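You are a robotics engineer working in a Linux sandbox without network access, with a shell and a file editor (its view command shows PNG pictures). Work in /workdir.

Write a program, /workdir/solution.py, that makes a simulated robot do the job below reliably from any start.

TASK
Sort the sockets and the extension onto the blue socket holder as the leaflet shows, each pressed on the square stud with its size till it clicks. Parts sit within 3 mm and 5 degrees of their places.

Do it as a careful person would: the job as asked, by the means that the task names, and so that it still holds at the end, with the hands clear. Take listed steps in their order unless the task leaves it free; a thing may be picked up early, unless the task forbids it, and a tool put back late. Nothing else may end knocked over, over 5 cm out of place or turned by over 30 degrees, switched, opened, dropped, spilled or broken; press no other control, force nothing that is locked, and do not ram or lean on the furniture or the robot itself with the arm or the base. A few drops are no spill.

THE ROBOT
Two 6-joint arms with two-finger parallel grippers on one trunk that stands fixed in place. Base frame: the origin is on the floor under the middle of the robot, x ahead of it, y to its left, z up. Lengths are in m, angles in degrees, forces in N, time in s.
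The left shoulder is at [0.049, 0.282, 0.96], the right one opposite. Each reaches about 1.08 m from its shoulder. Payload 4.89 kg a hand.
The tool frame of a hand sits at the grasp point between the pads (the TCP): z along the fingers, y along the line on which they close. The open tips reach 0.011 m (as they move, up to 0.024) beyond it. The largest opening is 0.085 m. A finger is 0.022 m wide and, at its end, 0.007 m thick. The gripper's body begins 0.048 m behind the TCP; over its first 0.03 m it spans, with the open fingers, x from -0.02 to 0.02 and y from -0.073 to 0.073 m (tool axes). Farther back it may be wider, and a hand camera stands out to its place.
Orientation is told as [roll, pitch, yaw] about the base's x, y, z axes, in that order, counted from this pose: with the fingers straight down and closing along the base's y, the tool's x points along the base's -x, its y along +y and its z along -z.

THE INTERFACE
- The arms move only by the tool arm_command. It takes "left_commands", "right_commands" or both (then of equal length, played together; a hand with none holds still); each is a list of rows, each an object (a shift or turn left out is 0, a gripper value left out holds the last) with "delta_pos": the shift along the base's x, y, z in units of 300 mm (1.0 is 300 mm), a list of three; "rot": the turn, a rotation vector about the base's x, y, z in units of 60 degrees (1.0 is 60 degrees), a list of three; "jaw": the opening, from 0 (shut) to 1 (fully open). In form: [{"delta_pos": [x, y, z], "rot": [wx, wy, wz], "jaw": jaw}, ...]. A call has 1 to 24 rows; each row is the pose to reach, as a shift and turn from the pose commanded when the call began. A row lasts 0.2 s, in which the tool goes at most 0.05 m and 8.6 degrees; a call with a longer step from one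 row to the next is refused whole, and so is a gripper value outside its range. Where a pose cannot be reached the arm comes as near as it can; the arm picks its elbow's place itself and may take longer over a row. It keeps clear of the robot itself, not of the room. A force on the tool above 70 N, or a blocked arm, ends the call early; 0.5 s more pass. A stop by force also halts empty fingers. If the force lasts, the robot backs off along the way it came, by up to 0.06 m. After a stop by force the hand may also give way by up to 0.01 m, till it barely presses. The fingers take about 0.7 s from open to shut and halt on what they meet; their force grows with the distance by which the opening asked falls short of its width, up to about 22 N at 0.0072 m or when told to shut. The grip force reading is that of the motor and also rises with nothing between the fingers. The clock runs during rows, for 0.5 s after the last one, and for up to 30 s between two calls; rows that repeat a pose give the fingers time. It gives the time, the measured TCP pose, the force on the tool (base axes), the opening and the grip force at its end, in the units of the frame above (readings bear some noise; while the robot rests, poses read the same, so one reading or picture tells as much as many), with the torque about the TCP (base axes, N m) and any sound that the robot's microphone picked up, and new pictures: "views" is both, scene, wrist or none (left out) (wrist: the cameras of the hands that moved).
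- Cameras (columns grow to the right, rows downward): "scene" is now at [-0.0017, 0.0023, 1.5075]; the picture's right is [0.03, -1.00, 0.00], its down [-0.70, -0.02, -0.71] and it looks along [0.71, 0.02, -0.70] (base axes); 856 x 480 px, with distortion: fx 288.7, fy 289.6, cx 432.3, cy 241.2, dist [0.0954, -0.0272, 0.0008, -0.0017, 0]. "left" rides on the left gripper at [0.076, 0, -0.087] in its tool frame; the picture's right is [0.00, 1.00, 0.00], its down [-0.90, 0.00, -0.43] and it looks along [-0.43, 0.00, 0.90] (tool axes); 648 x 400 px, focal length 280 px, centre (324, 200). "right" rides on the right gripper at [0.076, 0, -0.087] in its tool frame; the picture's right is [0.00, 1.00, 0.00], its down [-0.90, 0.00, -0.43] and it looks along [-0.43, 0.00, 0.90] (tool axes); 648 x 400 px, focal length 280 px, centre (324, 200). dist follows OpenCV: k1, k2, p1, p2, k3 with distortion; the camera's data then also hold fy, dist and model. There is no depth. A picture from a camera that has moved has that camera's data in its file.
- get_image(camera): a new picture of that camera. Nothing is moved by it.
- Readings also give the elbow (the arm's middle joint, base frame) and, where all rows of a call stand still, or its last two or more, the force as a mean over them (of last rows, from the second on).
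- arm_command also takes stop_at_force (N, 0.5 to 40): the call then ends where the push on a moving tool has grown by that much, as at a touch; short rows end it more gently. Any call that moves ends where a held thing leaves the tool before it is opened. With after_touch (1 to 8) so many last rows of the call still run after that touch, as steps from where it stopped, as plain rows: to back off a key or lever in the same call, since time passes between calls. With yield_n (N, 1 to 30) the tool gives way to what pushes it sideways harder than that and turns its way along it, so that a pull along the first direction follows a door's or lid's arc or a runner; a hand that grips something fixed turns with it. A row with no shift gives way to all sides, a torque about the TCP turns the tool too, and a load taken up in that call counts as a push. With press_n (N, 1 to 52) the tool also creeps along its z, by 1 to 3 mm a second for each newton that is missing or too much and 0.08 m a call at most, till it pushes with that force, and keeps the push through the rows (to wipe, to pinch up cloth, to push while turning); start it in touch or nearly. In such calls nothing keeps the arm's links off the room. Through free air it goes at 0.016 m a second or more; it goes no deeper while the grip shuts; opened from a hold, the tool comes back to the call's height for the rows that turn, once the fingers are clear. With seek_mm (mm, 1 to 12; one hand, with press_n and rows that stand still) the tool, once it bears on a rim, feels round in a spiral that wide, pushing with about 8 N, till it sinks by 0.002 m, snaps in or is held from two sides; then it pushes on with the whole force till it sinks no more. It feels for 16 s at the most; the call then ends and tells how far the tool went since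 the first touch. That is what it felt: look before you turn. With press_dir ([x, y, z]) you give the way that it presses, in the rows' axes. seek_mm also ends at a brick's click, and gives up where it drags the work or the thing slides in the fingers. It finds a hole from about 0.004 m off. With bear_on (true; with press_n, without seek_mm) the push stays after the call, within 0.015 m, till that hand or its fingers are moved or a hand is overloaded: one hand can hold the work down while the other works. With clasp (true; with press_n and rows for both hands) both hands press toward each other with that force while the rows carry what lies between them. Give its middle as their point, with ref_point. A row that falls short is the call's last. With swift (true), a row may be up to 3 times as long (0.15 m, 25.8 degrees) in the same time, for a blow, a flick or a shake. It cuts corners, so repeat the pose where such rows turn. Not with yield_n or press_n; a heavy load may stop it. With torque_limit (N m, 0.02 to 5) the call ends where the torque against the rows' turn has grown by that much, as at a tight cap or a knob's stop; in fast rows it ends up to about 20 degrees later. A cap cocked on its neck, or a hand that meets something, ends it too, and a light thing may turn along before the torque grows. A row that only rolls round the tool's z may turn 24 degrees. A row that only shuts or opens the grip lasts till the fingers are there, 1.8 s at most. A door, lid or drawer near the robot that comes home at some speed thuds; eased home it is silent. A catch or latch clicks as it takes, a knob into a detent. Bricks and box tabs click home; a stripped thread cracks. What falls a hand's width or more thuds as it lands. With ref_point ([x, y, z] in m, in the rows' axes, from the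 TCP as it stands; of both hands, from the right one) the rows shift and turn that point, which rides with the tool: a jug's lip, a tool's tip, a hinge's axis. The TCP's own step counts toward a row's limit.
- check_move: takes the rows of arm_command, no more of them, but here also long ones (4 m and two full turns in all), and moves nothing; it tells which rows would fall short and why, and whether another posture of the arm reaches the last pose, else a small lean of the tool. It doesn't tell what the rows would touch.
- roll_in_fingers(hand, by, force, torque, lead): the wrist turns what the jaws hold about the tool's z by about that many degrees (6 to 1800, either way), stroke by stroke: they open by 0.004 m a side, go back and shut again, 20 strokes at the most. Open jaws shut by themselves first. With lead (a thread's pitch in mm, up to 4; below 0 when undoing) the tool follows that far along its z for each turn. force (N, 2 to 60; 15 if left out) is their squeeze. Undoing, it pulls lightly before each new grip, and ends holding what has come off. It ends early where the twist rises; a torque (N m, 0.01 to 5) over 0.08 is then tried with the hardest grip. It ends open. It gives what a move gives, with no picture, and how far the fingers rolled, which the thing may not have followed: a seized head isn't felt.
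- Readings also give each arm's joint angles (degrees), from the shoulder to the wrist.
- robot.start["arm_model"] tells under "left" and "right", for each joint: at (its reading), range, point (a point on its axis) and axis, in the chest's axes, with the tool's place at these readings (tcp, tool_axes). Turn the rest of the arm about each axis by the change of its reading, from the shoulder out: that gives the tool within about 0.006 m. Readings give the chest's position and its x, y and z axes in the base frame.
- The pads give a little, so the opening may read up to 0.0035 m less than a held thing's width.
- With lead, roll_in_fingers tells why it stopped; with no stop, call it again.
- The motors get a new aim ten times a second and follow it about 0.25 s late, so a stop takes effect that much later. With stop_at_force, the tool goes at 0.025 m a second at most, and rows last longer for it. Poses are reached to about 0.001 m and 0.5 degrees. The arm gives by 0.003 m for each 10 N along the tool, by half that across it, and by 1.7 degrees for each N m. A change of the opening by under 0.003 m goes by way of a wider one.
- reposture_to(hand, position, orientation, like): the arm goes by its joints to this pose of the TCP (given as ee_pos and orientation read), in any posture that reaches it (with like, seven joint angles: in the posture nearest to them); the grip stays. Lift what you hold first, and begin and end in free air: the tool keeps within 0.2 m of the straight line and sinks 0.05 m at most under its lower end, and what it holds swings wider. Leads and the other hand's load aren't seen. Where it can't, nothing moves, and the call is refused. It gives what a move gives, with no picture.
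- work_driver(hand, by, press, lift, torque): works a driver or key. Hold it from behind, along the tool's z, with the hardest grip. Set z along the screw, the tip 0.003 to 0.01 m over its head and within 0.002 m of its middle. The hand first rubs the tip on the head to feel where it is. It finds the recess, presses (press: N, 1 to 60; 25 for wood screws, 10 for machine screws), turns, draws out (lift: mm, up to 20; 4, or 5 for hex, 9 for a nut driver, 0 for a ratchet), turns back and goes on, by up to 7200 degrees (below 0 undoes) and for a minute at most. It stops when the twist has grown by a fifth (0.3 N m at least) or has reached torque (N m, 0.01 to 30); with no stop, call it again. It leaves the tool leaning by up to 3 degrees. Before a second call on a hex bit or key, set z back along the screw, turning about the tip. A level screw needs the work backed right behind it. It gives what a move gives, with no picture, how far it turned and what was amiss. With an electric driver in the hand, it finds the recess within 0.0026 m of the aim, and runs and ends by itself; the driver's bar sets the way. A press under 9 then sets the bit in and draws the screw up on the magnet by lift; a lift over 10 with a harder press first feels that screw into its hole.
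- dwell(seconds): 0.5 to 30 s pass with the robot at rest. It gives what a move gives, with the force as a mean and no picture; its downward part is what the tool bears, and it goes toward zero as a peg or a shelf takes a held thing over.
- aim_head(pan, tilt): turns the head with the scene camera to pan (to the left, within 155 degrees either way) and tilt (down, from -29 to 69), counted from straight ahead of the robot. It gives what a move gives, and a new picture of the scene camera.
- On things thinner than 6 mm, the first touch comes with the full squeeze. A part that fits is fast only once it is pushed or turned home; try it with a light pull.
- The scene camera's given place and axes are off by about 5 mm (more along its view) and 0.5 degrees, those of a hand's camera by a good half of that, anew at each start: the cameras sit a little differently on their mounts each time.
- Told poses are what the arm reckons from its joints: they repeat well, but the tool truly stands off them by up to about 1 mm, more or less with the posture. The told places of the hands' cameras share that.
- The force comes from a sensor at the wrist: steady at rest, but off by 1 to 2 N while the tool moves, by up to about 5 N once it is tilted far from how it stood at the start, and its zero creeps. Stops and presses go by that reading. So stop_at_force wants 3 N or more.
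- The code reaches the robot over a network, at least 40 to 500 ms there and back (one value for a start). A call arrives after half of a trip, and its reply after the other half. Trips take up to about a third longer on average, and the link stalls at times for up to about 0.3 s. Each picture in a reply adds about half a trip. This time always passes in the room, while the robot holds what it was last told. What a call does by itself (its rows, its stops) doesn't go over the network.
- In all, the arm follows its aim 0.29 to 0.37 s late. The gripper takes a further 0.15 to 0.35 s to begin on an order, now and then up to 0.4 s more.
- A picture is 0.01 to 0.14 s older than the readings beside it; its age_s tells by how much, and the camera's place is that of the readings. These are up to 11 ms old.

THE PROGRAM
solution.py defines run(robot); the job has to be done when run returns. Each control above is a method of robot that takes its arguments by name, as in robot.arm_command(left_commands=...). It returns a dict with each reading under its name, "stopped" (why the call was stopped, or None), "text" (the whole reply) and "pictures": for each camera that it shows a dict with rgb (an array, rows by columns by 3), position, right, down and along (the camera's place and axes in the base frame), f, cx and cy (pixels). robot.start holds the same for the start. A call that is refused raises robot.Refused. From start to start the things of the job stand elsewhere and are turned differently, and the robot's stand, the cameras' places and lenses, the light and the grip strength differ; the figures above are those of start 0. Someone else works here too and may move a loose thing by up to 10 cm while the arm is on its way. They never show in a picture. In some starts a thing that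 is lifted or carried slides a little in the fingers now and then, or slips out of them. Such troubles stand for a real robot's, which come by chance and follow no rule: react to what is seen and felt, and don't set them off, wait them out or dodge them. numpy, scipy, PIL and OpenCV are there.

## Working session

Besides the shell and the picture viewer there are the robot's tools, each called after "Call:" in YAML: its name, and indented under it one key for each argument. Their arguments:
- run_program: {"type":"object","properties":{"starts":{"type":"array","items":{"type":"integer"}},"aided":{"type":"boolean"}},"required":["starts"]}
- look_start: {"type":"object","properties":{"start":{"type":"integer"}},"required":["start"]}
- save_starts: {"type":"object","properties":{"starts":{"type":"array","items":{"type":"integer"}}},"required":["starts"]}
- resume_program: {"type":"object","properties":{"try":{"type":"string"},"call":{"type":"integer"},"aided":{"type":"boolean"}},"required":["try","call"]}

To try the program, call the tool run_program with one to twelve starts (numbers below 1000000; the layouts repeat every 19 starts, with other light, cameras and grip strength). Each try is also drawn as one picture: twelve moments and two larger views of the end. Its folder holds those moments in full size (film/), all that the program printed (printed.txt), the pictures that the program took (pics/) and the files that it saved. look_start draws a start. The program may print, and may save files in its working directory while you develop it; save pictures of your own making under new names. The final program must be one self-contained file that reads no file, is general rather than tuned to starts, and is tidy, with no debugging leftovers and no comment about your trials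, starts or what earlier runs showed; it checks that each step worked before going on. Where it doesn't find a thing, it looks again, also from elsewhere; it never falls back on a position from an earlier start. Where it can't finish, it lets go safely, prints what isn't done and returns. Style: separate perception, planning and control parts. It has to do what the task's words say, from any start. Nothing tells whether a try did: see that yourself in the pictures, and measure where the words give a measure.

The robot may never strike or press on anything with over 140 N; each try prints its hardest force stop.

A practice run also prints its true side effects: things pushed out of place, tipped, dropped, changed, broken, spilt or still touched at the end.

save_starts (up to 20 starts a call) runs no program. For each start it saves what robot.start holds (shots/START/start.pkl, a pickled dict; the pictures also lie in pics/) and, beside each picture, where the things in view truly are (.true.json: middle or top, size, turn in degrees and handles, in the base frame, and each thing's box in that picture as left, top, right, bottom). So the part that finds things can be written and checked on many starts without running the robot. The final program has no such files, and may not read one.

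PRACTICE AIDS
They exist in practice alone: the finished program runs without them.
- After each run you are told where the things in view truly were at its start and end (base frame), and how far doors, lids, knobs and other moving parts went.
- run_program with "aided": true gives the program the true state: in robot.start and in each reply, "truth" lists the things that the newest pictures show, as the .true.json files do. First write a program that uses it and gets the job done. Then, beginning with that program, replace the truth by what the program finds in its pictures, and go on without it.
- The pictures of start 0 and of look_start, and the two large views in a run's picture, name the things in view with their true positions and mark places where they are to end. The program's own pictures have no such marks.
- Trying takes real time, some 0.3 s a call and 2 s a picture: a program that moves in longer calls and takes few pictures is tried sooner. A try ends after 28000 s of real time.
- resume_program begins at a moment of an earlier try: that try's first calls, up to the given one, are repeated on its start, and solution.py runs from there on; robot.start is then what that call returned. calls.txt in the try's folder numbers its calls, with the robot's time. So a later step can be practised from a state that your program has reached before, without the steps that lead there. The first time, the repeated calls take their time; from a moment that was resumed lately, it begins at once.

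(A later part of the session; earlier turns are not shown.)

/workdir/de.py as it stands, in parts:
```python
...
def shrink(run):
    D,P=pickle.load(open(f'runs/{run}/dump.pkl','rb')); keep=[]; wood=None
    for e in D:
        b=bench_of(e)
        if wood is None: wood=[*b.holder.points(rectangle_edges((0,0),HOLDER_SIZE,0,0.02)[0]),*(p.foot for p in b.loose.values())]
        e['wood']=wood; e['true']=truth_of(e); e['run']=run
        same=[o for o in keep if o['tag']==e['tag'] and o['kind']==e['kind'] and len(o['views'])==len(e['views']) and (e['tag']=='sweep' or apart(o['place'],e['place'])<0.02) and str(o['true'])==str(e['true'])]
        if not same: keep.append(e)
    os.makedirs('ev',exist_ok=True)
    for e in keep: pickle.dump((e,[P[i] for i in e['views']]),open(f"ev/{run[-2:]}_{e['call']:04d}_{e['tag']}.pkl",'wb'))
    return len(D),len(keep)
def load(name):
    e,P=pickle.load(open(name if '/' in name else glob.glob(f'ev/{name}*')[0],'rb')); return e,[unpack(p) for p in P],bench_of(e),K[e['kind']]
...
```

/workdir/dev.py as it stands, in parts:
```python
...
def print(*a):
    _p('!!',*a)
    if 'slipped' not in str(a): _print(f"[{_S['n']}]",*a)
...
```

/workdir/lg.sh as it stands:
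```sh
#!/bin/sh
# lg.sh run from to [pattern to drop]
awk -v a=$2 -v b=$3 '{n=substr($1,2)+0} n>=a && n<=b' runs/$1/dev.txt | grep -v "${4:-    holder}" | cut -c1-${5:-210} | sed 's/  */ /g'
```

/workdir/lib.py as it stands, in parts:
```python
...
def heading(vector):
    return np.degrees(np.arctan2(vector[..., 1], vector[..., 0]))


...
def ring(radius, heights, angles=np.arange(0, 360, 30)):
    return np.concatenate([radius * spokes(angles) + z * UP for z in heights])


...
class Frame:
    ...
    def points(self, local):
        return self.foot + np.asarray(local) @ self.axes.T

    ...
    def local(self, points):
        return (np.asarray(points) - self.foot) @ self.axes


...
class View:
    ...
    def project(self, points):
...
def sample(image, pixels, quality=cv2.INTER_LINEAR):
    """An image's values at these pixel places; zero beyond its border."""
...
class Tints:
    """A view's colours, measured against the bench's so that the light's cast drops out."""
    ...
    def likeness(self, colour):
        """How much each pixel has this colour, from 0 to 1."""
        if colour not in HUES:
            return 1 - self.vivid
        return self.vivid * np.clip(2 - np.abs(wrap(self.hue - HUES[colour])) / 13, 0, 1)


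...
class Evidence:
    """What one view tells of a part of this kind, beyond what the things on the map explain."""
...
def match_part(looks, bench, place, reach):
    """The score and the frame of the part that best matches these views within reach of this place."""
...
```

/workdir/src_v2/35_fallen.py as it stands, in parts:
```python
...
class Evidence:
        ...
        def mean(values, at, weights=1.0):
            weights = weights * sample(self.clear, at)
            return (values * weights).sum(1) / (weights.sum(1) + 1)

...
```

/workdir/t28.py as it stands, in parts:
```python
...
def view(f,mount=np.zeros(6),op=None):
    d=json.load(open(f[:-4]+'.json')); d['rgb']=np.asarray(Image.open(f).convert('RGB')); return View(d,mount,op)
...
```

```bash
cd /workdir && ./lg.sh 018_start53 198 262 "    holder\|standing None" | cut -c1-150; echo; ./lg.sh 018_start50 58 92 | cut -c1-150; echo;  ./lg.sh 018_start50 195 240 | cut -c1-150
```

```text
[200] grip [ 0.6 0.3 31.2] -0.3 -20.1 q 0.89 w 0.0227 
[203] TRY -75.4 depth 0.7 off [ 0.1 -0.2]
[204] !! socket 10: it slipped out of the fingers
[205] STOP stopped in row 1 (left hand): the held thing left the tool; the commanded pose is now the measured one
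[212] IDENTIFY socket 10 at [795.5 44.9 881.7] -> 0.34 (([796.2, 45.7, 764.8]), 'tip', 0, 'hd', 128)
[212] PRESSTOP ('left', (0.0), 0) (([796.2, 45.7, 764.8]), 'tip', 0, 'hd', 128)
[219] standing (([ 1.2, -0.3, 5.9]), (-13.6)) 0.85
[221] standing (([ 1.1, -0.4, 6.6]), (-15.0)) 0.83
[225] standing (([ 0.4, -0.8, 7.8]), (-12.7)) 0.86
[225] !! socket 10: it isn't seen on its stud
[231] IDENTIFY socket 10 at [795.5 45.9 756.7] -> 0.33 (([796.9, 46.1, 765.1]), 'tip', 2, 'hd', -137)
[239] likely 4 [([796.4, 45.7]), ([796.2, 45.6]), ([831.5, 44.5])]
[245] IDENTIFY socket 10 at [796.4 45.7 784.4] -> 0.35 (([796.8, 45.7, 765.4]), 'tip', 1, 'hd', -174)
[252] IDENTIFY socket 10 at [796.2 45.6 784.7] -> 0.34 (([795.5, 45.6, 765.3]), 'tip', 1, 'hd', -35)

[59] grip [ 0. -0.2 58.9] 0.2 -31.6 q 0.86 w 0.0227 
[61] TRY 1.2 depth 0.4 off [-0. 0.3]
[63] FAULT
[64] !! deep socket 13: it slipped out of the fingers
[71] IDENTIFY deep socket 13 at [706.1 195.6 909.4] -> 0.74 (([706.9, 196.7, 764.9]), 'tip', 4, 'hd', 64)
[71] PRESSTOP ('left', (0.0), 0) (([706.9, 196.7, 764.9]), 'tip', 4, 'hd', 64)
[77] STOP stopped in row 3 (left hand): the held thing left the tool; the commanded pose is now the measured one
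[77] !! deep socket 13: the left arm was stopped in row 3 (left hand): the held thing left the tool; the commanded pose is now the measured one
[81] standing (([0.7, 0.2, 0.1]), (-21.0)) 0.92
[81] deep socket 17 plan right tilt 0 yaw 10.0 foot [ 0. 0. 58.1] cost 1.0 spot None at [ 800.7 -260.8 741.1]
[86] standing (([-0.3, 0. , 0. ]), (0.2)) 0.86
[87] grasp w 0.0255
[88] grip [-0.1 -0.5 58.3] 0.3 -28.3 q 0.9 w 0.0255 
[91] grip [ 0.6 -0.1 58.2] 0.5 -28.9 q 0.9 w 0.0255 

[196] IDENTIFY socket 10 at [657.7 198.1 882.3] -> 0.2 (([665. , 199.5, 754.5]), 'tip', 2, 'hd', -140)
[204] likely 4 [([664. , 198.5]), ([529.8, 357.4])]
[210] IDENTIFY socket 10 at [664. 198.5 773.2] -> 0.18 (([664.7, 199.4, 754.4]), 'tip', 1, 'hd', -133)
[217] IDENTIFY socket 10 at [529.8 357.4 752.3] -> 0.24 (([532.9, 359.9, 740.6]), 'tip', 20, 'hd', 159)
```

```bash
cd /workdir && sed -i "s/        e\['wood'\]=wood; /        e.setdefault('wood',wood); /" de.py && python de.py 018_start50 018_start53 018_start54 018_start55 018_start52 018_start51 >/dev/null; ls ev | grep "^5[03].*ident" | tr '\n' ' '; python - <<'EOF'
from de import *
for n in ('50_0196','53_0212','53_0231'):
    try: e,V,b,k=load(n)
    except IndexError: continue
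    s,part=match_part([Evidence(v,b,k) for v in V],b,e['place'],0.06); sh={}
    for t in [Tints(v,b.height) for v in V]:
        facing=heading(part.local(t.view.position))+np.linspace(-60,60,13)
        px=t.view.project(part.points(ring(k.radius,(0.006,0.010,0.014),facing)))
        print('  ',n,round(s,2),{c:round(float(sample(t.likeness(c),px).mean()),2) for c in ('red','orange','pink','blue','purple')},np.median(sample(t.hue,px)).round())
EOF
./lg.sh 018_start55 695 740 "    holder\|xxx" | cut -c1-150; ./lg.sh 018_start54 385 420 | cut -c1-190
```

```text
50_0071_identify.pkl 50_0196_identify.pkl 50_0217_identify.pkl 50_0256_identify.pkl 50_0263_identify.pkl 50_0306_identify.pkl 50_0313_identify.pkl 50_0428_identify.pkl 50_0442_identify.pkl 50_0459_identify.pkl 50_0540_identify.pkl 50_0555_identify.pkl 50_0613_identify.pkl 50_0629_identify.pkl 50_0644_identify.pkl 50_0691_identify.pkl 50_0706_identify.pkl 50_0723_identify.pkl 50_0755_identify.pkl 50_0836_identify.pkl 53_0212_identify.pkl 53_0284_identify.pkl 53_0291_identify.pkl 53_0298_identify.pkl 53_0335_identify.pkl 53_0342_identify.pkl 53_0402_identify.pkl 53_0416_identify.pkl 53_0423_identify.pkl 53_0454_identify.pkl 53_0461_identify.pkl 53_0504_identify.pkl 53_0543_identify.pkl 53_0550_identify.pkl 53_0565_identify.pkl 53_0657_identify.pkl    50_0196 0.39 {'red': 0.0, 'orange': 0.0, 'pink': 0.65, 'blue': 0.0, 'purple': 0.63} 52.0
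   50_0196 0.39 {'red': 0.02, 'orange': 0.0, 'pink': 0.7, 'blue': 0.0, 'purple': 0.31} 37.0
   50_0196 0.39 {'red': 0.04, 'orange': 0.04, 'pink': 0.63, 'blue': 0.0, 'purple': 0.46} 49.0
   53_0212 0.34 {'red': 0.03, 'orange': 0.0, 'pink': 0.93, 'blue': 0.0, 'purple': 0.05} 28.0
   53_0212 0.34 {'red': 0.07, 'orange': 0.0, 'pink': 0.8, 'blue': 0.0, 'purple': 0.14} 36.0
   53_0212 0.34 {'red': 0.0, 'orange': 0.0, 'pink': 0.9, 'blue': 0.0, 'purple': 0.17} 33.0
[696] standing None 0.43
[698] standing (([ 9.1, 3.5, -2.5]), (-28.6)) 0.65
[700] standing None 0.47
[702] standing None 0.42
[702] !! deep socket 17: it isn't seen on its stud
[708] IDENTIFY deep socket 17 at [760.7 -31.3 756. ] -> 0.19 (([760.1, -34.2, 765.9]), 'tip', 11, 'hd', 168)
[716] likely 4 [([764.4, -29.5]), ([788.6, 16.8]), ([759.9, -29.5])]
[722] IDENTIFY deep socket 17 at [764.4 -29.5 795.4] -> 0.14 (([801. , -27.3, 760.4]), 'tip', 22, 'hd', -179)
[729] IDENTIFY deep socket 17 at [788.6 16.8 799.2] -> 0.44 (([762.5, -30.7, 757.7]), 'tip', 6, 'hd', 24)
[736] IDENTIFY deep socket 17 at [766.1 -29.1 796. ] -> 0.17 (([760.9, -33. , 757.6]), 'tip', 13, 'hd', 139)
[385] standing (([-0.1, -0.3, 0. ]), (0.2)) 0.88
[386] grasp w 0.0252
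[387] grip [-0.5 -0.4 32.5] -1.0 -32.0 q 0.85 w 0.0252 
[388] FAULT
[389] !! socket 17: it slipped out of the fingers
[396] IDENTIFY socket 17 at [713.5 -48.8 883.5] -> 0.45 (([681.6, -26.4, 768.3]), 'tip', 91, 'hd', -149)
[403] IDENTIFY socket 17 at [665.3 -36.1 767.9] -> 0.45 (([680. , -24.9, 771.1]), 'tip', 92, 'hd', -146)
[403] RESCUE ('right', (26.5), 'w', 0.02545, (0.029), 'take', ([652.5, -43.5, 790. ]), -116, 0, 'leave', ([561.7, 56.7, 773.6]), (30.0), 2, np.False_)
[409] !! socket 17: the fingers didn't close on it
[416] IDENTIFY socket 17 at [664.2 -35.5 770.4] -> 0.46 (([690.6, -26.5, 768.6]), 'tip', 91, 'hd', -144)
[416] RESCUE None
[416] !! socket 17: no hand gets at it
[419] standing (([ 0.5, -0. , -0.5]), (23.3)) 0.97
[419] socket 19 plan right tilt 0 yaw -5.0 foot [ 0. 0. 32.] cost 0.3 spot None at [482.5 42. 740.4]
```

```bash
cd /workdir && wc -l src/*.py dev.py && cat src/10_things.py src/20_view.py
```

```text
   227 src/10_things.py
   357 src/20_view.py
   197 src/30_parts.py
   195 src/35_fallen.py
   411 src/40_plan.py
   238 src/50_arm.py
   461 src/60_job.py
    93 dev.py
  2179 total
"""Sort the sockets and the extension onto the blue socket holder, in the leaflet's order.

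The file has five parts: what is known about the things, perception, planning, control
and the job itself. Lengths are in metres, angles in degrees, forces in newtons.
"""
from contextlib import suppress
from dataclasses import dataclass, field, replace
from functools import lru_cache
from itertools import product

import cv2
import numpy as np
from scipy.ndimage import gaussian_filter1d
from scipy.optimize import least_squares
from scipy.spatial import Delaunay
from scipy.spatial.transform import Rotation

UP = np.array([0.0, 0.0, 1.0])
SIDES = ("left", "right")


# ======================================================================================
# The things and the hand
# ======================================================================================

# Hues of the bands and labels, as angles round the bench's own colour; white has none.
HUES = {"red": -4, "orange": -36, "yellow": -82, "green": -151, "teal": 172, "blue": 116, "purple": 67, "pink": 36}


@dataclass(frozen=True)
class Kind:
    """One part of the set, with its stud's place on the holder."""
    name: str
    colour: str
    height: float
    radius: float
    top_radius: float
    shoulder: float      # height at which the radius steps down to top_radius
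    flats: float         # width of the hexagon, or of the extension's square
    stud: tuple
    tips: tuple          # heights over the foot at which the fingertips may hold it while it stands
    waists: tuple        # distances from the foot at which the pads may hold it once it has fallen

    @property
    def corners(self):
        return 4 if self.name == "extension" else 6

    @property
    def holes(self):
        """The turns against its corners that the square hole in its foot may have; a hexagon hides which."""
        return (0, 30, 60) if self.corners == 6 else (0,)

    def width_at(self, tip):
        return 2 * (self.radius if tip < self.shoulder else self.top_radius)


def socket(size, colour, place, deep=False):
    top_radius = 0.0021 + 0.000625 * size
    radius, flats = max(0.0115, top_radius), size / 1000 + 0.00016
    if deep:
        return Kind(f"deep socket {size}", colour, 0.077, radius, top_radius, 0.061, flats,
                    (0.062 * place, 0.040), (0.034,), (0.038, 0.026, 0.050))
    tips = (0.007, 0.013, 0.025) if top_radius < radius else (0.008, 0.015, 0.022)
    return Kind(f"socket {size}", colour, 0.038, radius, top_radius, 0.023, flats,
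                (0.044 * place, -0.025), tips, (0.019, 0.012, 0.026))


LEAFLET_ORDER = (
    socket(13, "yellow", -2, deep=True),
    socket(17, "blue", -1, deep=True),
    socket(19, "purple", 0, deep=True),
    socket(21, "teal", 1, deep=True),
    Kind("extension", "pink", 0.075, 0.0115, 0.0080, 0.030, 0.0109, (0.124, 0.040), (0.036,), (0.019, 0.012, 0.044)),
    socket(10, "red", -3),
    socket(12, "orange", -2),
    socket(13, "yellow", -1),
    socket(14, "green", 0),
    socket(17, "blue", 1),
    socket(19, "purple", 2),
    socket(22, "white", 3),
)
BAND = (0.0026, 0.0169)          # the colour band's lower and upper edge over a part's foot
BAND_THICKNESS = 0.0004
EXTENSION_STEPS = ((0.0601, 0.0080), (0.0310, 0.0080), (0.0242, 0.0115))     # height, radius

HOLDER_SIZE = (0.320, 0.124)
PLATE_TOP = 0.0142               # heights over the bench
SEAT = 0.0162
STUD_TOP = 0.0267
STUD_TIP = 0.010                 # width of a stud's tapered end

LEAFLET_SIZE = (0.185, 0.420, 0.265)     # depth, width and height of a leaning leaflet
BENCH_HEIGHTS = (0.68, 0.80)
WORK_AREA = ((0.35, 1.15), (-0.65, 0.65))
MAP_CELL = 0.01

CAMERA_IN_TOOL = np.array([0.076, 0.0, -0.087])
CAMERA_AXES_IN_TOOL = np.array([[0.0, 1.0, 0.0], [-0.9026, 0.0, -0.4305], [-0.4305, 0.0, 0.9026]])
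FULL_OPENING = 0.085
LEFT_SHOULDER = np.array([0.060, 0.420, 0.960])      # where the first two joints' axes meet
ARM_SPAN, ARM_FOLDED = 0.816, 0.220
WRIST_LINK, WRIST_OFFSET, HAND_LENGTH = 0.100, 0.131, 0.242
FINGERS_DOWN = np.diag([-1.0, 1.0, -1.0])


def spin(angle):
    """The rotation about the vertical."""
    c, s = np.cos(np.radians(angle)), np.sin(np.radians(angle))
    return np.array([[c, -s, 0.0], [s, c, 0.0], [0.0, 0.0, 1.0]])


def wrap(angle, period=360.0):
    return (angle + period / 2) % period - period / 2


def unit(vectors):
    return vectors / np.linalg.norm(vectors, axis=-1, keepdims=True)


def spokes(angles):
    """Level unit vectors at these headings."""
    a = np.radians(angles)
    return np.stack([np.cos(a), np.sin(a), np.zeros_like(a)], -1)


def heading(vector):
    return np.degrees(np.arctan2(vector[..., 1], vector[..., 0]))


def apart(a, b):
    """The distance between places as seen from above."""
    return np.hypot(a[..., 0] - b[..., 0], a[..., 1] - b[..., 1])


def ring(radius, heights, angles=np.arange(0, 360, 30)):
    return np.concatenate([radius * spokes(angles) + z * UP for z in heights])


@dataclass
class Frame:
    """Where a thing is: the middle of its foot, its heading, and how it leans (a rotation vector)."""
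    foot: np.ndarray
    yaw: float = 0.0
    lean: np.ndarray = field(default_factory=lambda: np.zeros(3))

    @classmethod
    def along(cls, foot, axis):
        return cls(foot, 0.0, np.degrees(np.arccos(np.clip(axis[2], -1, 1))) * spokes(heading(axis) + 90))

    @classmethod
    def lying(cls, kind, spot, facing):
        """A part on its side, with its middle over this spot of the bench and its top toward this heading."""
        return cls.along(spot + kind.radius * UP - kind.height / 2 * spokes(facing), spokes(facing))

    @property
    def tipped(self):
        """By how much the thing's own axis is off the vertical."""
        return np.linalg.norm(self.lean)

    @property
    def axes(self):
        return Rotation.from_rotvec(self.lean, degrees=True).as_matrix() @ spin(self.yaw)

    def points(self, local):
        return self.foot + np.asarray(local) @ self.axes.T

    def middle(self, kind):
        return self.points(kind.height / 2 * UP)

    def local(self, points):
        return (np.asarray(points) - self.foot) @ self.axes


@dataclass
class Pose:
    """A pose of the tool: it leans forward by tilt, about the line on which it closes."""
    at: np.ndarray
    yaw: float = 0.0
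    tilt: float = 0.0

    @property
    def axes(self):
        c, s = np.cos(np.radians(self.tilt)), np.sin(np.radians(self.tilt))
        return spin(self.yaw) @ np.array([[c, 0.0, -s], [0.0, 1.0, 0.0], [s, 0.0, c]]) @ FINGERS_DOWN

    def shifted(self, shift):
        return replace(self, at=self.at + shift)

    def at_height(self, z):
        return self.shifted((z - self.at[2]) * UP)

    def toward(self, other, share):
        return Pose(self.at + share * (other.at - self.at), self.yaw + share * (other.yaw - self.yaw),
                    self.tilt + share * (other.tilt - self.tilt))


def tip_reach(opening):
    """How far the fingertips reach beyond the TCP."""
    return np.sqrt(0.057 ** 2 - (opening / 2 - 0.0055) ** 2) - 0.0324


def hand_blocks(opening):
    """The hand as blocks in the tool frame, each an array of 2 x 2 x 2 corners."""
    def block(half_x, near, far, x=0.0):
        return np.array([[[(x + sx * half_x, y, end[2]) for y in end[:2]] for end in (near, far)]
                         for sx in (-1, 1)])

    s, tip = opening / 2, tip_reach(opening)
    elbow, elbow_z = 0.066 + 0.1 * opening, -0.062 - 0.28 * opening
    finger = [
        block(0.011, (s, s + 0.0075, tip), (s, s + 0.0075, tip - 0.038)),
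        block(0.009, (s + 0.007, s + 0.013, tip - 0.006), (s + 0.007, s + 0.014, tip - 0.042)),
        block(0.014, (s + 0.002, s + 0.031, tip - 0.041), (s + 0.002, s + 0.036, tip - 0.054)),
        block(0.014, (s + 0.018, s + 0.033, tip - 0.046), (elbow - 0.016, elbow, elbow_z)),
        block(0.020, (s + 0.001, s + 0.015, tip - 0.040), (0.006, 0.020, -0.078)),
        block(0.011, (0.030, elbow, elbow_z + 0.008), (0.030, elbow, elbow_z - 0.010)),
    ]
    body = [
        block(0.016, (-0.024, 0.024, -0.047), (-0.042, 0.042, -0.075)),
        block(0.020, (-0.042, 0.042, -0.075), (-0.040, 0.040, -0.100)),
        block(0.039, (-0.039, 0.039, -0.100), (-0.039, 0.039, -0.200)),
        block(0.012, (-0.021, 0.021, -0.081), (-0.021, 0.021, -0.117), x=-0.043),
        block(0.017, (-0.022, 0.022, -0.080), (-0.022, 0.022, -0.114), x=0.083),
    ]
    return finger + [b * (1, -1, 1) for b in finger] + body




# ======================================================================================
# Perception
# ======================================================================================

class View:
    """A picture with its camera. mount is the shift and turn by which the camera truly sits otherwise."""

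    def __init__(self, picture, mount=np.zeros(6), opening=None):
        self.rgb = np.asarray(picture["rgb"], np.float32)
        self.light = (self.rgb / 255) ** 2.2
        u, _, vt = np.linalg.svd(np.array([picture[k] for k in ("right", "down", "along")], float))
        self.told_axes, self.told_position = u @ vt, np.array(picture["position"], float)
        self.focal = np.array([picture["f"], picture.get("fy") or picture["f"]])
        self.centre = np.array([picture["cx"], picture["cy"]])
        self.distortion = picture.get("dist")
        self.opening = opening
        self.remount(mount)

    def remount(self, mount):
        self.position = self.told_position + mount[:3] @ self.told_axes
        self.axes = Rotation.from_rotvec(mount[3:]).as_matrix() @ self.told_axes

    def project(self, points):
        local = (points - self.position) @ self.axes.T
        flat = local[..., :2] / np.maximum(local[..., 2:], 0.005)
        if self.distortion is not None:
            k1, k2, p1, p2, k3 = self.distortion
            flat = np.clip(flat, -1.7, 1.7)
            x, y = flat[..., 0], flat[..., 1]
            r = np.minimum(x * x + y * y, 3.0)
            gain = 1 + r * (k1 + r * (k2 + r * k3))
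            flat = np.stack([x * gain + 2 * p1 * x * y + p2 * (r + 2 * x * x),
                             y * gain + 2 * p2 * x * y + p1 * (r + 2 * y * y)], -1)
        return flat * self.focal + self.centre

    def on_plane(self, pixels, z):
        """Where the rays through these pixels of a hand camera meet a level plane."""
        flat = (pixels - self.centre) / self.focal
        rays = np.concatenate([flat, np.ones_like(flat[..., :1])], -1) @ self.axes
        return self.position + rays * ((z - self.position[2]) / np.minimum(rays[..., 2:], -1e-3))

    def clear(self, hidden=(), margin=3):
        """A mask of the pixels that neither the hand nor one of the hidden point sets covers."""
        mask = np.ones(self.rgb.shape[:2], np.uint8)
        shapes = list(hidden)
        if self.opening is not None:
            tool_axes = self.told_axes.T @ CAMERA_AXES_IN_TOOL
            shapes += [self.told_position + (block.reshape(-1, 3) - CAMERA_IN_TOOL) @ tool_axes.T
                       for block in hand_blocks(self.opening)[:-3]]
        for points in shapes:
            if ((points - self.position) @ self.axes[2]).max() > 0.02:
                outline = np.clip(self.project(points), -3000, 3000).round().astype(np.int32)
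                cv2.fillConvexPoly(mask, cv2.convexHull(outline), 0)
        kernel = np.ones((2 * margin + 1,) * 2, np.uint8)
        return cv2.erode(mask, kernel, borderValue=0).astype(np.float32)


def sample(image, pixels, quality=cv2.INTER_LINEAR):
    """An image's values at these pixel places; zero beyond its border."""
    shape = pixels.shape[:-1]
    count = int(np.prod(shape))
    grid = np.full(((count // 1024 + 1) * 1024, 2), -9.0, np.float32)
    grid[:count] = pixels.reshape(-1, 2) - 0.5
    values = cv2.remap(image, grid.reshape(-1, 1024, 2), None, quality)
    return values.reshape((len(grid),) + image.shape[2:])[:count].reshape(shape + image.shape[2:])


def level_grid(xs, ys, z):
    x, y = np.meshgrid(xs, ys, indexing="ij")
    return np.stack([x, y, np.full_like(x, z)], -1)


def area_grid(area, cell, z):
    return level_grid(*[np.arange(low, high, cell) for low, high in area], z)


def area_round(place, reach):
    return [(middle - reach, middle + reach) for middle in place[:2]]


class Tints:
    """A view's colours, measured against the bench's so that the light's cast drops out."""

    def __init__(self, view, bench):
        self.view, self.clear = view, view.clear()
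        (x0, x1), (y0, y1) = WORK_AREA
        grid = level_grid(np.arange(x0 + 0.1, x1 - 0.15, 0.005), np.arange(y0 + 0.2, y1 - 0.2, 0.005), bench)
        pixels = view.project(grid).reshape(-1, 2)
        colours = sample(view.rgb, pixels[sample(self.clear, pixels) > 0.99])
        if len(colours) < 20:
            colours = view.rgb.reshape(-1, 3)
        woodiness = colours[:, 0] - colours[:, 2] + 0.15 * colours[:, 1]
        wood = np.median(colours[woodiness >= np.percentile(woodiness, 65)], 0)
        relative = cv2.GaussianBlur(view.rgb, (0, 0), 0.7) / np.maximum(wood, 1)
        logs = np.log(relative + 0.05)
        self.brightness = relative.max(2)
        self.chroma = logs[..., [0, 2]] - logs[..., [1]]
        self.hue = heading(self.chroma)
        self.coolness = self.chroma[..., 1] - self.chroma[..., 0]
        self.vivid = np.clip((np.linalg.norm(self.chroma, axis=2) - 0.12) / 0.2, 0, 1)

    @property
    def whiteness(self):
        """How much each pixel looks like white paper, from 0 to 1."""
        cool = np.clip(np.minimum(self.coolness - 0.04, 0.6 - self.coolness) / 0.1, 0, 1)
        return cool * np.clip((self.brightness - 0.35) / 0.3, 0, 1)

    def likeness(self, colour):
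        """How much each pixel has this colour, from 0 to 1."""
        if colour not in HUES:
            return 1 - self.vivid
        return self.vivid * np.clip(2 - np.abs(wrap(self.hue - HUES[colour])) / 13, 0, 1)


def edge_directions(view, points, along, outward):
    """The directions along and across modelled edges in the picture."""
    pixels = view.project(points)
    tangents = unit(view.project(points + 1e-4 * along) - pixels + 1e-12)
    normals = tangents[:, ::-1] * (1, -1)
    inward = ((view.project(points + 1e-4 * outward) - pixels) * normals).sum(1) < 0
    return tangents, np.where(inward[:, None], -normals, normals)


def find_edges(view, points, along, outward, reach, first=False):
    """Search across modelled edges for the real ones.

    Gives the pixels found, the edges' normals in the picture and each edge's strength. Where first
    is set, the first clear edge from outside counts, elsewhere the strongest.
    """
    pixels = view.project(points)
    tangents, normals = edge_directions(view, points, along, outward)
    steps = np.arange(-reach, reach + 0.01, 0.25)
    lines = pixels[:, None] + steps[:, None] * normals[:, None]
    light = np.mean([sample(view.light, lines + side * tangents[:, None], cv2.INTER_CUBIC) for side in (-1, 0, 1)], 0)
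    slope = np.linalg.norm(gaussian_filter1d(light, 2, axis=1, order=1, mode="nearest"), axis=2)
    peaks = np.zeros(slope.shape, bool)
    peaks[:, 1:-1] = (slope[:, 1:-1] >= slope[:, :-2]) & (slope[:, 1:-1] > slope[:, 2:])
    strength = 460 * peaks * slope / (np.abs(light).max(2) + 0.002) ** 0.55
    distinct = strength > 0.35 * strength.max(1, keepdims=True)
    best = np.where(first, len(steps) - 1 - distinct[:, ::-1].argmax(1), strength.argmax(1))
    best, rows = np.clip(best, 1, len(steps) - 2), np.arange(len(points))
    before, top, after = (slope[rows, best + d] for d in (-1, 0, 1))
    offset = steps[best] + np.clip(0.125 * (before - after) / np.minimum(before - 2 * top + after, -1e-12), -0.2, 0.2)
    return pixels + offset[:, None] * normals, normals, strength[rows, best]


# ---- the holder and the leaflets ------------------------------------------------------

def label_of(kind):
    """The middle and the size of a stud's label, in the holder's frame."""
    u, v = kind.stud
    return ((u, 0.016), (0.042, 0.012)) if v > 0 else ((u, -0.052), (0.024, 0.015))


def rectangle_edges(middle, size, z, spacing):
    """Points on a level rectangle's sides, with the outward direction at each."""
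    points, outward = [], []
    for axis in (0, 1):
        count = max(3, round(size[1 - axis] / spacing))
        for sign in (-1, 1):
            for share in np.linspace(-0.38, 0.38, count):
                point, out = [*middle, z], [0.0, 0.0, 0.0]
                point[axis] += sign * size[axis] / 2
                point[1 - axis] += share * size[1 - axis]
                out[axis] = sign
                points.append(point)
                outward.append(out)
    return np.array(points), np.array(outward)


def holder_edges():
    labels = [rectangle_edges(*label_of(kind), PLATE_TOP, 0.005) for kind in LEAFLET_ORDER]
    rim = rectangle_edges((0, 0), HOLDER_SIZE, PLATE_TOP - 0.0025, 0.010)
    points, outward = (np.concatenate(rows) for rows in zip(*labels, rim))
    return points, outward, np.arange(len(points)) < len(points) - len(rim[0])


def label_likeness(tints, clear, feet, yaw):
    """How strongly and how purely the labels' colours go with a holder on each of these feet."""
    kinds = [kind for kind in LEAFLET_ORDER if kind.colour in HUES]
    spots = np.array([(du, dv, 0) for du in (-0.4, 0, 0.4) for dv in (-0.35, 0.35)])
    points = np.array([(*middle, PLATE_TOP) + spots * (*size, 0) for middle, size in map(label_of, kinds)])
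    pixels = tints.view.project(feet[:, None, None] + points @ spin(yaw).T)
    weight = sample(clear, pixels).mean(2)[..., None] ** 2 + 1e-6
    seen = sample(np.clip(tints.chroma, -0.8, 0.8), pixels).mean(2)
    known = spokes([HUES[kind.colour] for kind in kinds])[None, :, :2]
    seen, known = (c - (weight * c).sum(1, keepdims=True) / weight.sum(1, keepdims=True) for c in (seen, known))
    together, *alone = ((weight * a * b).sum((1, 2)) for a, b in ((seen, known), (seen, seen), (known, known)))
    return together / len(kinds), together / np.sqrt(alone[0] * alone[1] + 1e-9)


def find_plates(looks, heights, area):
    """The few frames at which the holder's plate best covers what is blue in all these looks."""
    cell, half = 0.005, 38
    plates = [clear * np.clip(4 * (tints.coolness - 0.4), -1, 1) for tints, clear in looks]
    xs, ys = (np.arange(low - half * cell, high + half * cell, cell) for low, high in area)
    offsets = level_grid(*[np.arange(-half, half + 1) * cell] * 2, 0.0)
    maps = [np.mean([sample(plate, tints.view.project(level_grid(xs, ys, z + PLATE_TOP / 2)))
                     for plate, (tints, _) in zip(plates, looks)], 0) for z in heights]
    feet = level_grid(xs[half:-half], ys[half:-half], 0.0)
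    best, yaws = np.zeros(feet.shape[:2]), np.zeros(feet.shape[:2])
    for yaw in np.arange(0, 180, 4.0):
        beyond = (np.abs((offsets @ spin(yaw))[..., :2]) - np.array(HOLDER_SIZE) / 2).max(-1)
        template = (np.clip(-beyond / cell, -2, 1) * (beyond < 0.02)).astype(np.float32)
        for z, above in zip(heights, maps):
            scores = cv2.matchTemplate(above, template, cv2.TM_CCORR) / np.abs(template).sum()
            better = scores > best
            best[better], yaws[better], feet[better, 2] = scores[better], yaw, z
    frames = []
    while len(frames) < 4 and best.max() > 0.15:
        place = np.unravel_index(best.argmax(), best.shape)
        frames.append(Frame(feet[place], yaws[place]))
        best[np.linalg.norm(feet[..., :2] - feet[place][:2], axis=2) < 0.07] = 0
    return frames


def find_holder(views, heights, near=None, hidden=()):
    """Search pictures for the holder, on a bench between these heights; None if it isn't there."""
    def improved(holder, spans, turns):
        shifts = np.stack(np.meshgrid(*spans), -1).reshape(-1, 3) @ spin(holder.yaw).T
        sight = views[0].position - holder.foot
        feet = holder.foot + shifts + shifts[:, 2:] * (sight / sight[2] - UP)
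        scores = np.mean([[label_likeness(*look, feet, holder.yaw + turn) for turn in turns] for look in looks], 0)
        turn, place = np.unravel_index(scores[:, 0].argmax(), scores[:, 0].shape)
        return scores[turn, :, place], Frame(feet[place], wrap(holder.yaw + turns[turn]))

    looks = [(Tints(view, np.mean(heights)), view.clear(hidden)) for view in views]
    area = WORK_AREA if near is None else area_round(near, 0.14)
    ways = []
    for plate in find_plates(looks, np.linspace(*heights, 1 + int(np.ceil(np.ptp(heights) / 0.03))), area):
        rises = np.unique(np.clip(np.arange(-0.045, 0.046, 0.015) + plate.foot[2], *heights)) - plate.foot[2]
        spans = (np.arange(-0.048, 0.049, 0.008), np.arange(-0.012, 0.013, 0.006), rises)
        ways += [improved(Frame(plate.foot, plate.yaw + turn), spans, (-2, 2)) for turn in (0, 180)]
    if not ways:
        return None
    _, holder = max(ways, key=lambda way: way[0].prod() * np.sign(way[0][0]))
    steps = np.arange(-0.004, 0.005, 0.002)
    for _ in range(2):
        (_, purity), holder = improved(holder, (steps, steps, 2 * steps * (np.ptp(heights) > 0)), (-1, 0, 1))
    find_holder.info=(np.round([w[0][0] for w in ways],2),round(float(purity),2))
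    return holder if purity > 0.8 else None


def settle(gaps, state, start, spread, scale):
    """The state that closes most of the gaps (pixels) and stays within about spread of start."""
    def misses(shares):
        return np.r_[np.arcsinh(gaps(start + shares * spread) / scale) * scale, 0.3 * shares]

    return start + least_squares(misses, (state - start) / spread, diff_step=1e-4, xtol=1e-4, ftol=1e-5).x * spread


def fit_holder(views, guess, hidden=(), reaches=(8, 5, 3, 2), calibrate=False):
    """Fit the holder to the edges in these views, and with calibrate the camera's mount too.

    Gives the share of the holder's edges that were met, the holder and the mount.
    """
    points, outward, on_label = holder_edges()
    spread = [0.02, 0.02, 0.02 if calibrate else 0.001, 5.0 if reaches[0] > 3 else 0.1]
    if calibrate:
        spread += [0.004] * 3 + [0.005] * 3 + [0.0002] * 3 * len(views)
    start = np.r_[guess.foot, guess.yaw, np.zeros(len(spread) - 4)]

    def placed(state):
        for view, play in zip(views, state[10:].reshape(-1, 3)):
            view.remount(state[4:10] + np.r_[play, 0, 0, 0])
        return Frame(state[:3], state[3])

    def gaps(state):
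        world = placed(state).points(points)
        return np.concatenate([((view.project(world[used]) - pixels) * normals).sum(1)
                               for view, (used, pixels, normals) in zip(views, found)])

    state = start
    for reach in reaches:
        holder, found, expected = placed(state), [], 0
        world, out = holder.points(points), outward @ spin(holder.yaw).T
        studs = [holder.points(ring(0.008, (PLATE_TOP, STUD_TOP)) + (*kind.stud, 0)) for kind in LEAFLET_ORDER]
        for view in views:
            shown = sample(view.clear([*hidden, *studs], margin=2), view.project(world)) > 0.99
            shown &= on_label | (((view.position - world) * out).sum(1) < -0.02)
            shown &= np.linalg.norm(world - view.position, axis=1) < 0.4
            pixels, normals, strength = find_edges(view, world, np.cross(out, UP), out, reach, on_label)
            used = shown & (strength > 4)
            found.append((used, pixels[used], normals[used]))
            expected += shown.sum()
        state = settle(gaps, state, start, np.array(spread), max(0.2, reach / 5 - 0.2))
    agreed = (np.abs(gaps(state)) < 0.7).sum()
    fit_holder.info = (int(agreed), int(expected), round(float(np.median(np.abs(gaps(state)))),2), round(float(np.abs(np.r_[0,state[10:]]).max()*1e3),2))
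    return agreed / max(expected, 40), placed(state), state[4:10]


def leaflet_face(across, up):
    """Points of a leaflet's face, by shares of its width and height, from the middle of its front edge."""
    across, up = np.broadcast_arrays(across, up)
    return np.stack([up, across, up], -1) * LEAFLET_SIZE


def find_leaflets(view, bench):
    """The leaflets that lean on the bench: pale faces with a front edge on the wood."""
    tints = Tints(view, bench)
    paleness = np.clip((tints.coolness - 0.04) / 0.14, 0, 1)
    paper = cv2.GaussianBlur(paleness * np.clip(tints.brightness / 0.35 - 1, 0, 1), (0, 0), 1.0)
    across, up = np.linspace(-0.47, 0.47, 16), np.linspace(0.03, 0.97, 12)
    inside = np.concatenate([leaflet_face(across, 0.025), leaflet_face(across, 0.975),
                             leaflet_face(-0.485, up), leaflet_face(0.485, up)])
    outside = np.concatenate([leaflet_face(across, -0.025), leaflet_face(across, 1.025),
                              leaflet_face(-0.515, up), leaflet_face(0.515, up)])
    feet = level_grid(np.arange(0.6, 1.3, 0.005), np.arange(-1.0, 1.0, 0.005), bench).reshape(-1, 3)
    feet = feet[sample(paper, view.project(feet + leaflet_face(0.0, 0.03))) > 0.3]
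    yaws = np.arange(-30, 31, 2.0)
    if not len(feet):
        return []
    scores = np.array([sum(sign * sample(paper, view.project(feet[:, None] + points @ spin(yaw).T)).mean(1)
                           for sign, points in ((1, inside), (-1, outside))) for yaw in yaws])
    leaflets = []
    while scores.max() > 0.33 and len(leaflets) < 2:
        turn, place = np.unravel_index(scores.argmax(), scores.shape)
        leaflets.append(Frame(feet[place], yaws[turn]))
        scores[:, np.linalg.norm(feet - feet[place], axis=1) < 0.35] = 0
    return leaflets


def fit_leaflet(looks, rough):
    """A leaflet with its front edge put where the hands' cameras see the wood end and the paper begin."""
    across, papers = np.linspace(-0.42, 0.42, 25), [tints.whiteness for tints in looks]
    shifts = np.arange(-0.045, 0.0451, 0.0015)[:, None, None] * spokes(rough.yaw)
    best_score, best = 0.45, rough
    for yaw in rough.yaw + np.arange(-8, 8.1, 0.5):
        edge = rough.foot + shifts + leaflet_face(across, 0.0) @ spin(yaw).T
        total, weight = 0.0, 5.0
        for tints, paper in zip(looks, papers):
            on, before = (tints.view.project(edge + step @ spin(yaw).T) for step in (leaflet_face(0.0, 0.01), (-0.003, 0, 0)))
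            seen = sample(tints.clear, on) * (np.linalg.norm(edge - tints.view.position, axis=2) < 0.5)
            total, weight = total + (seen * (sample(paper, on) - sample(paper, before))).sum(1), weight + seen.sum(1)
        scores = gaussian_filter1d(total / weight, 1)
        if scores.max() > best_score:
            best_score, best = scores.max(), Frame(rough.foot + shifts[scores.argmax(), 0], yaw)
    fit_leaflet.info=best_score
    return best


def find_clutter(looks, bench):
    """A map of the work area that marks where something stands that isn't one of the known things."""
    grid = area_grid(WORK_AREA, MAP_CELL, bench.height)
    wood, weight = np.zeros(grid.shape[:2]), np.zeros(grid.shape[:2])
    for tints in looks:
        pixels, distance = tints.view.project(grid), np.linalg.norm(grid - tints.view.position, axis=2)
        seen = sample(tints.clear, pixels) * np.clip((0.6 - distance) / 0.3, 0, 1)
        bare = (np.linalg.norm(tints.chroma, axis=2) < 0.09) & (tints.brightness > 0.55)
        wood, weight = wood + seen * sample(bare.astype(np.float32), pixels), weight + seen
    covered = (wood < 0.25 * weight) & (bench.off_holder(grid) > 0.02)
    for part in bench.loose.values():
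        covered &= apart(grid, part.foot) > 0.03
    kernel = np.ones((3, 3), np.uint8)
    return cv2.dilate(cv2.erode(covered.astype(np.uint8), kernel), kernel, iterations=2).astype(bool)
```

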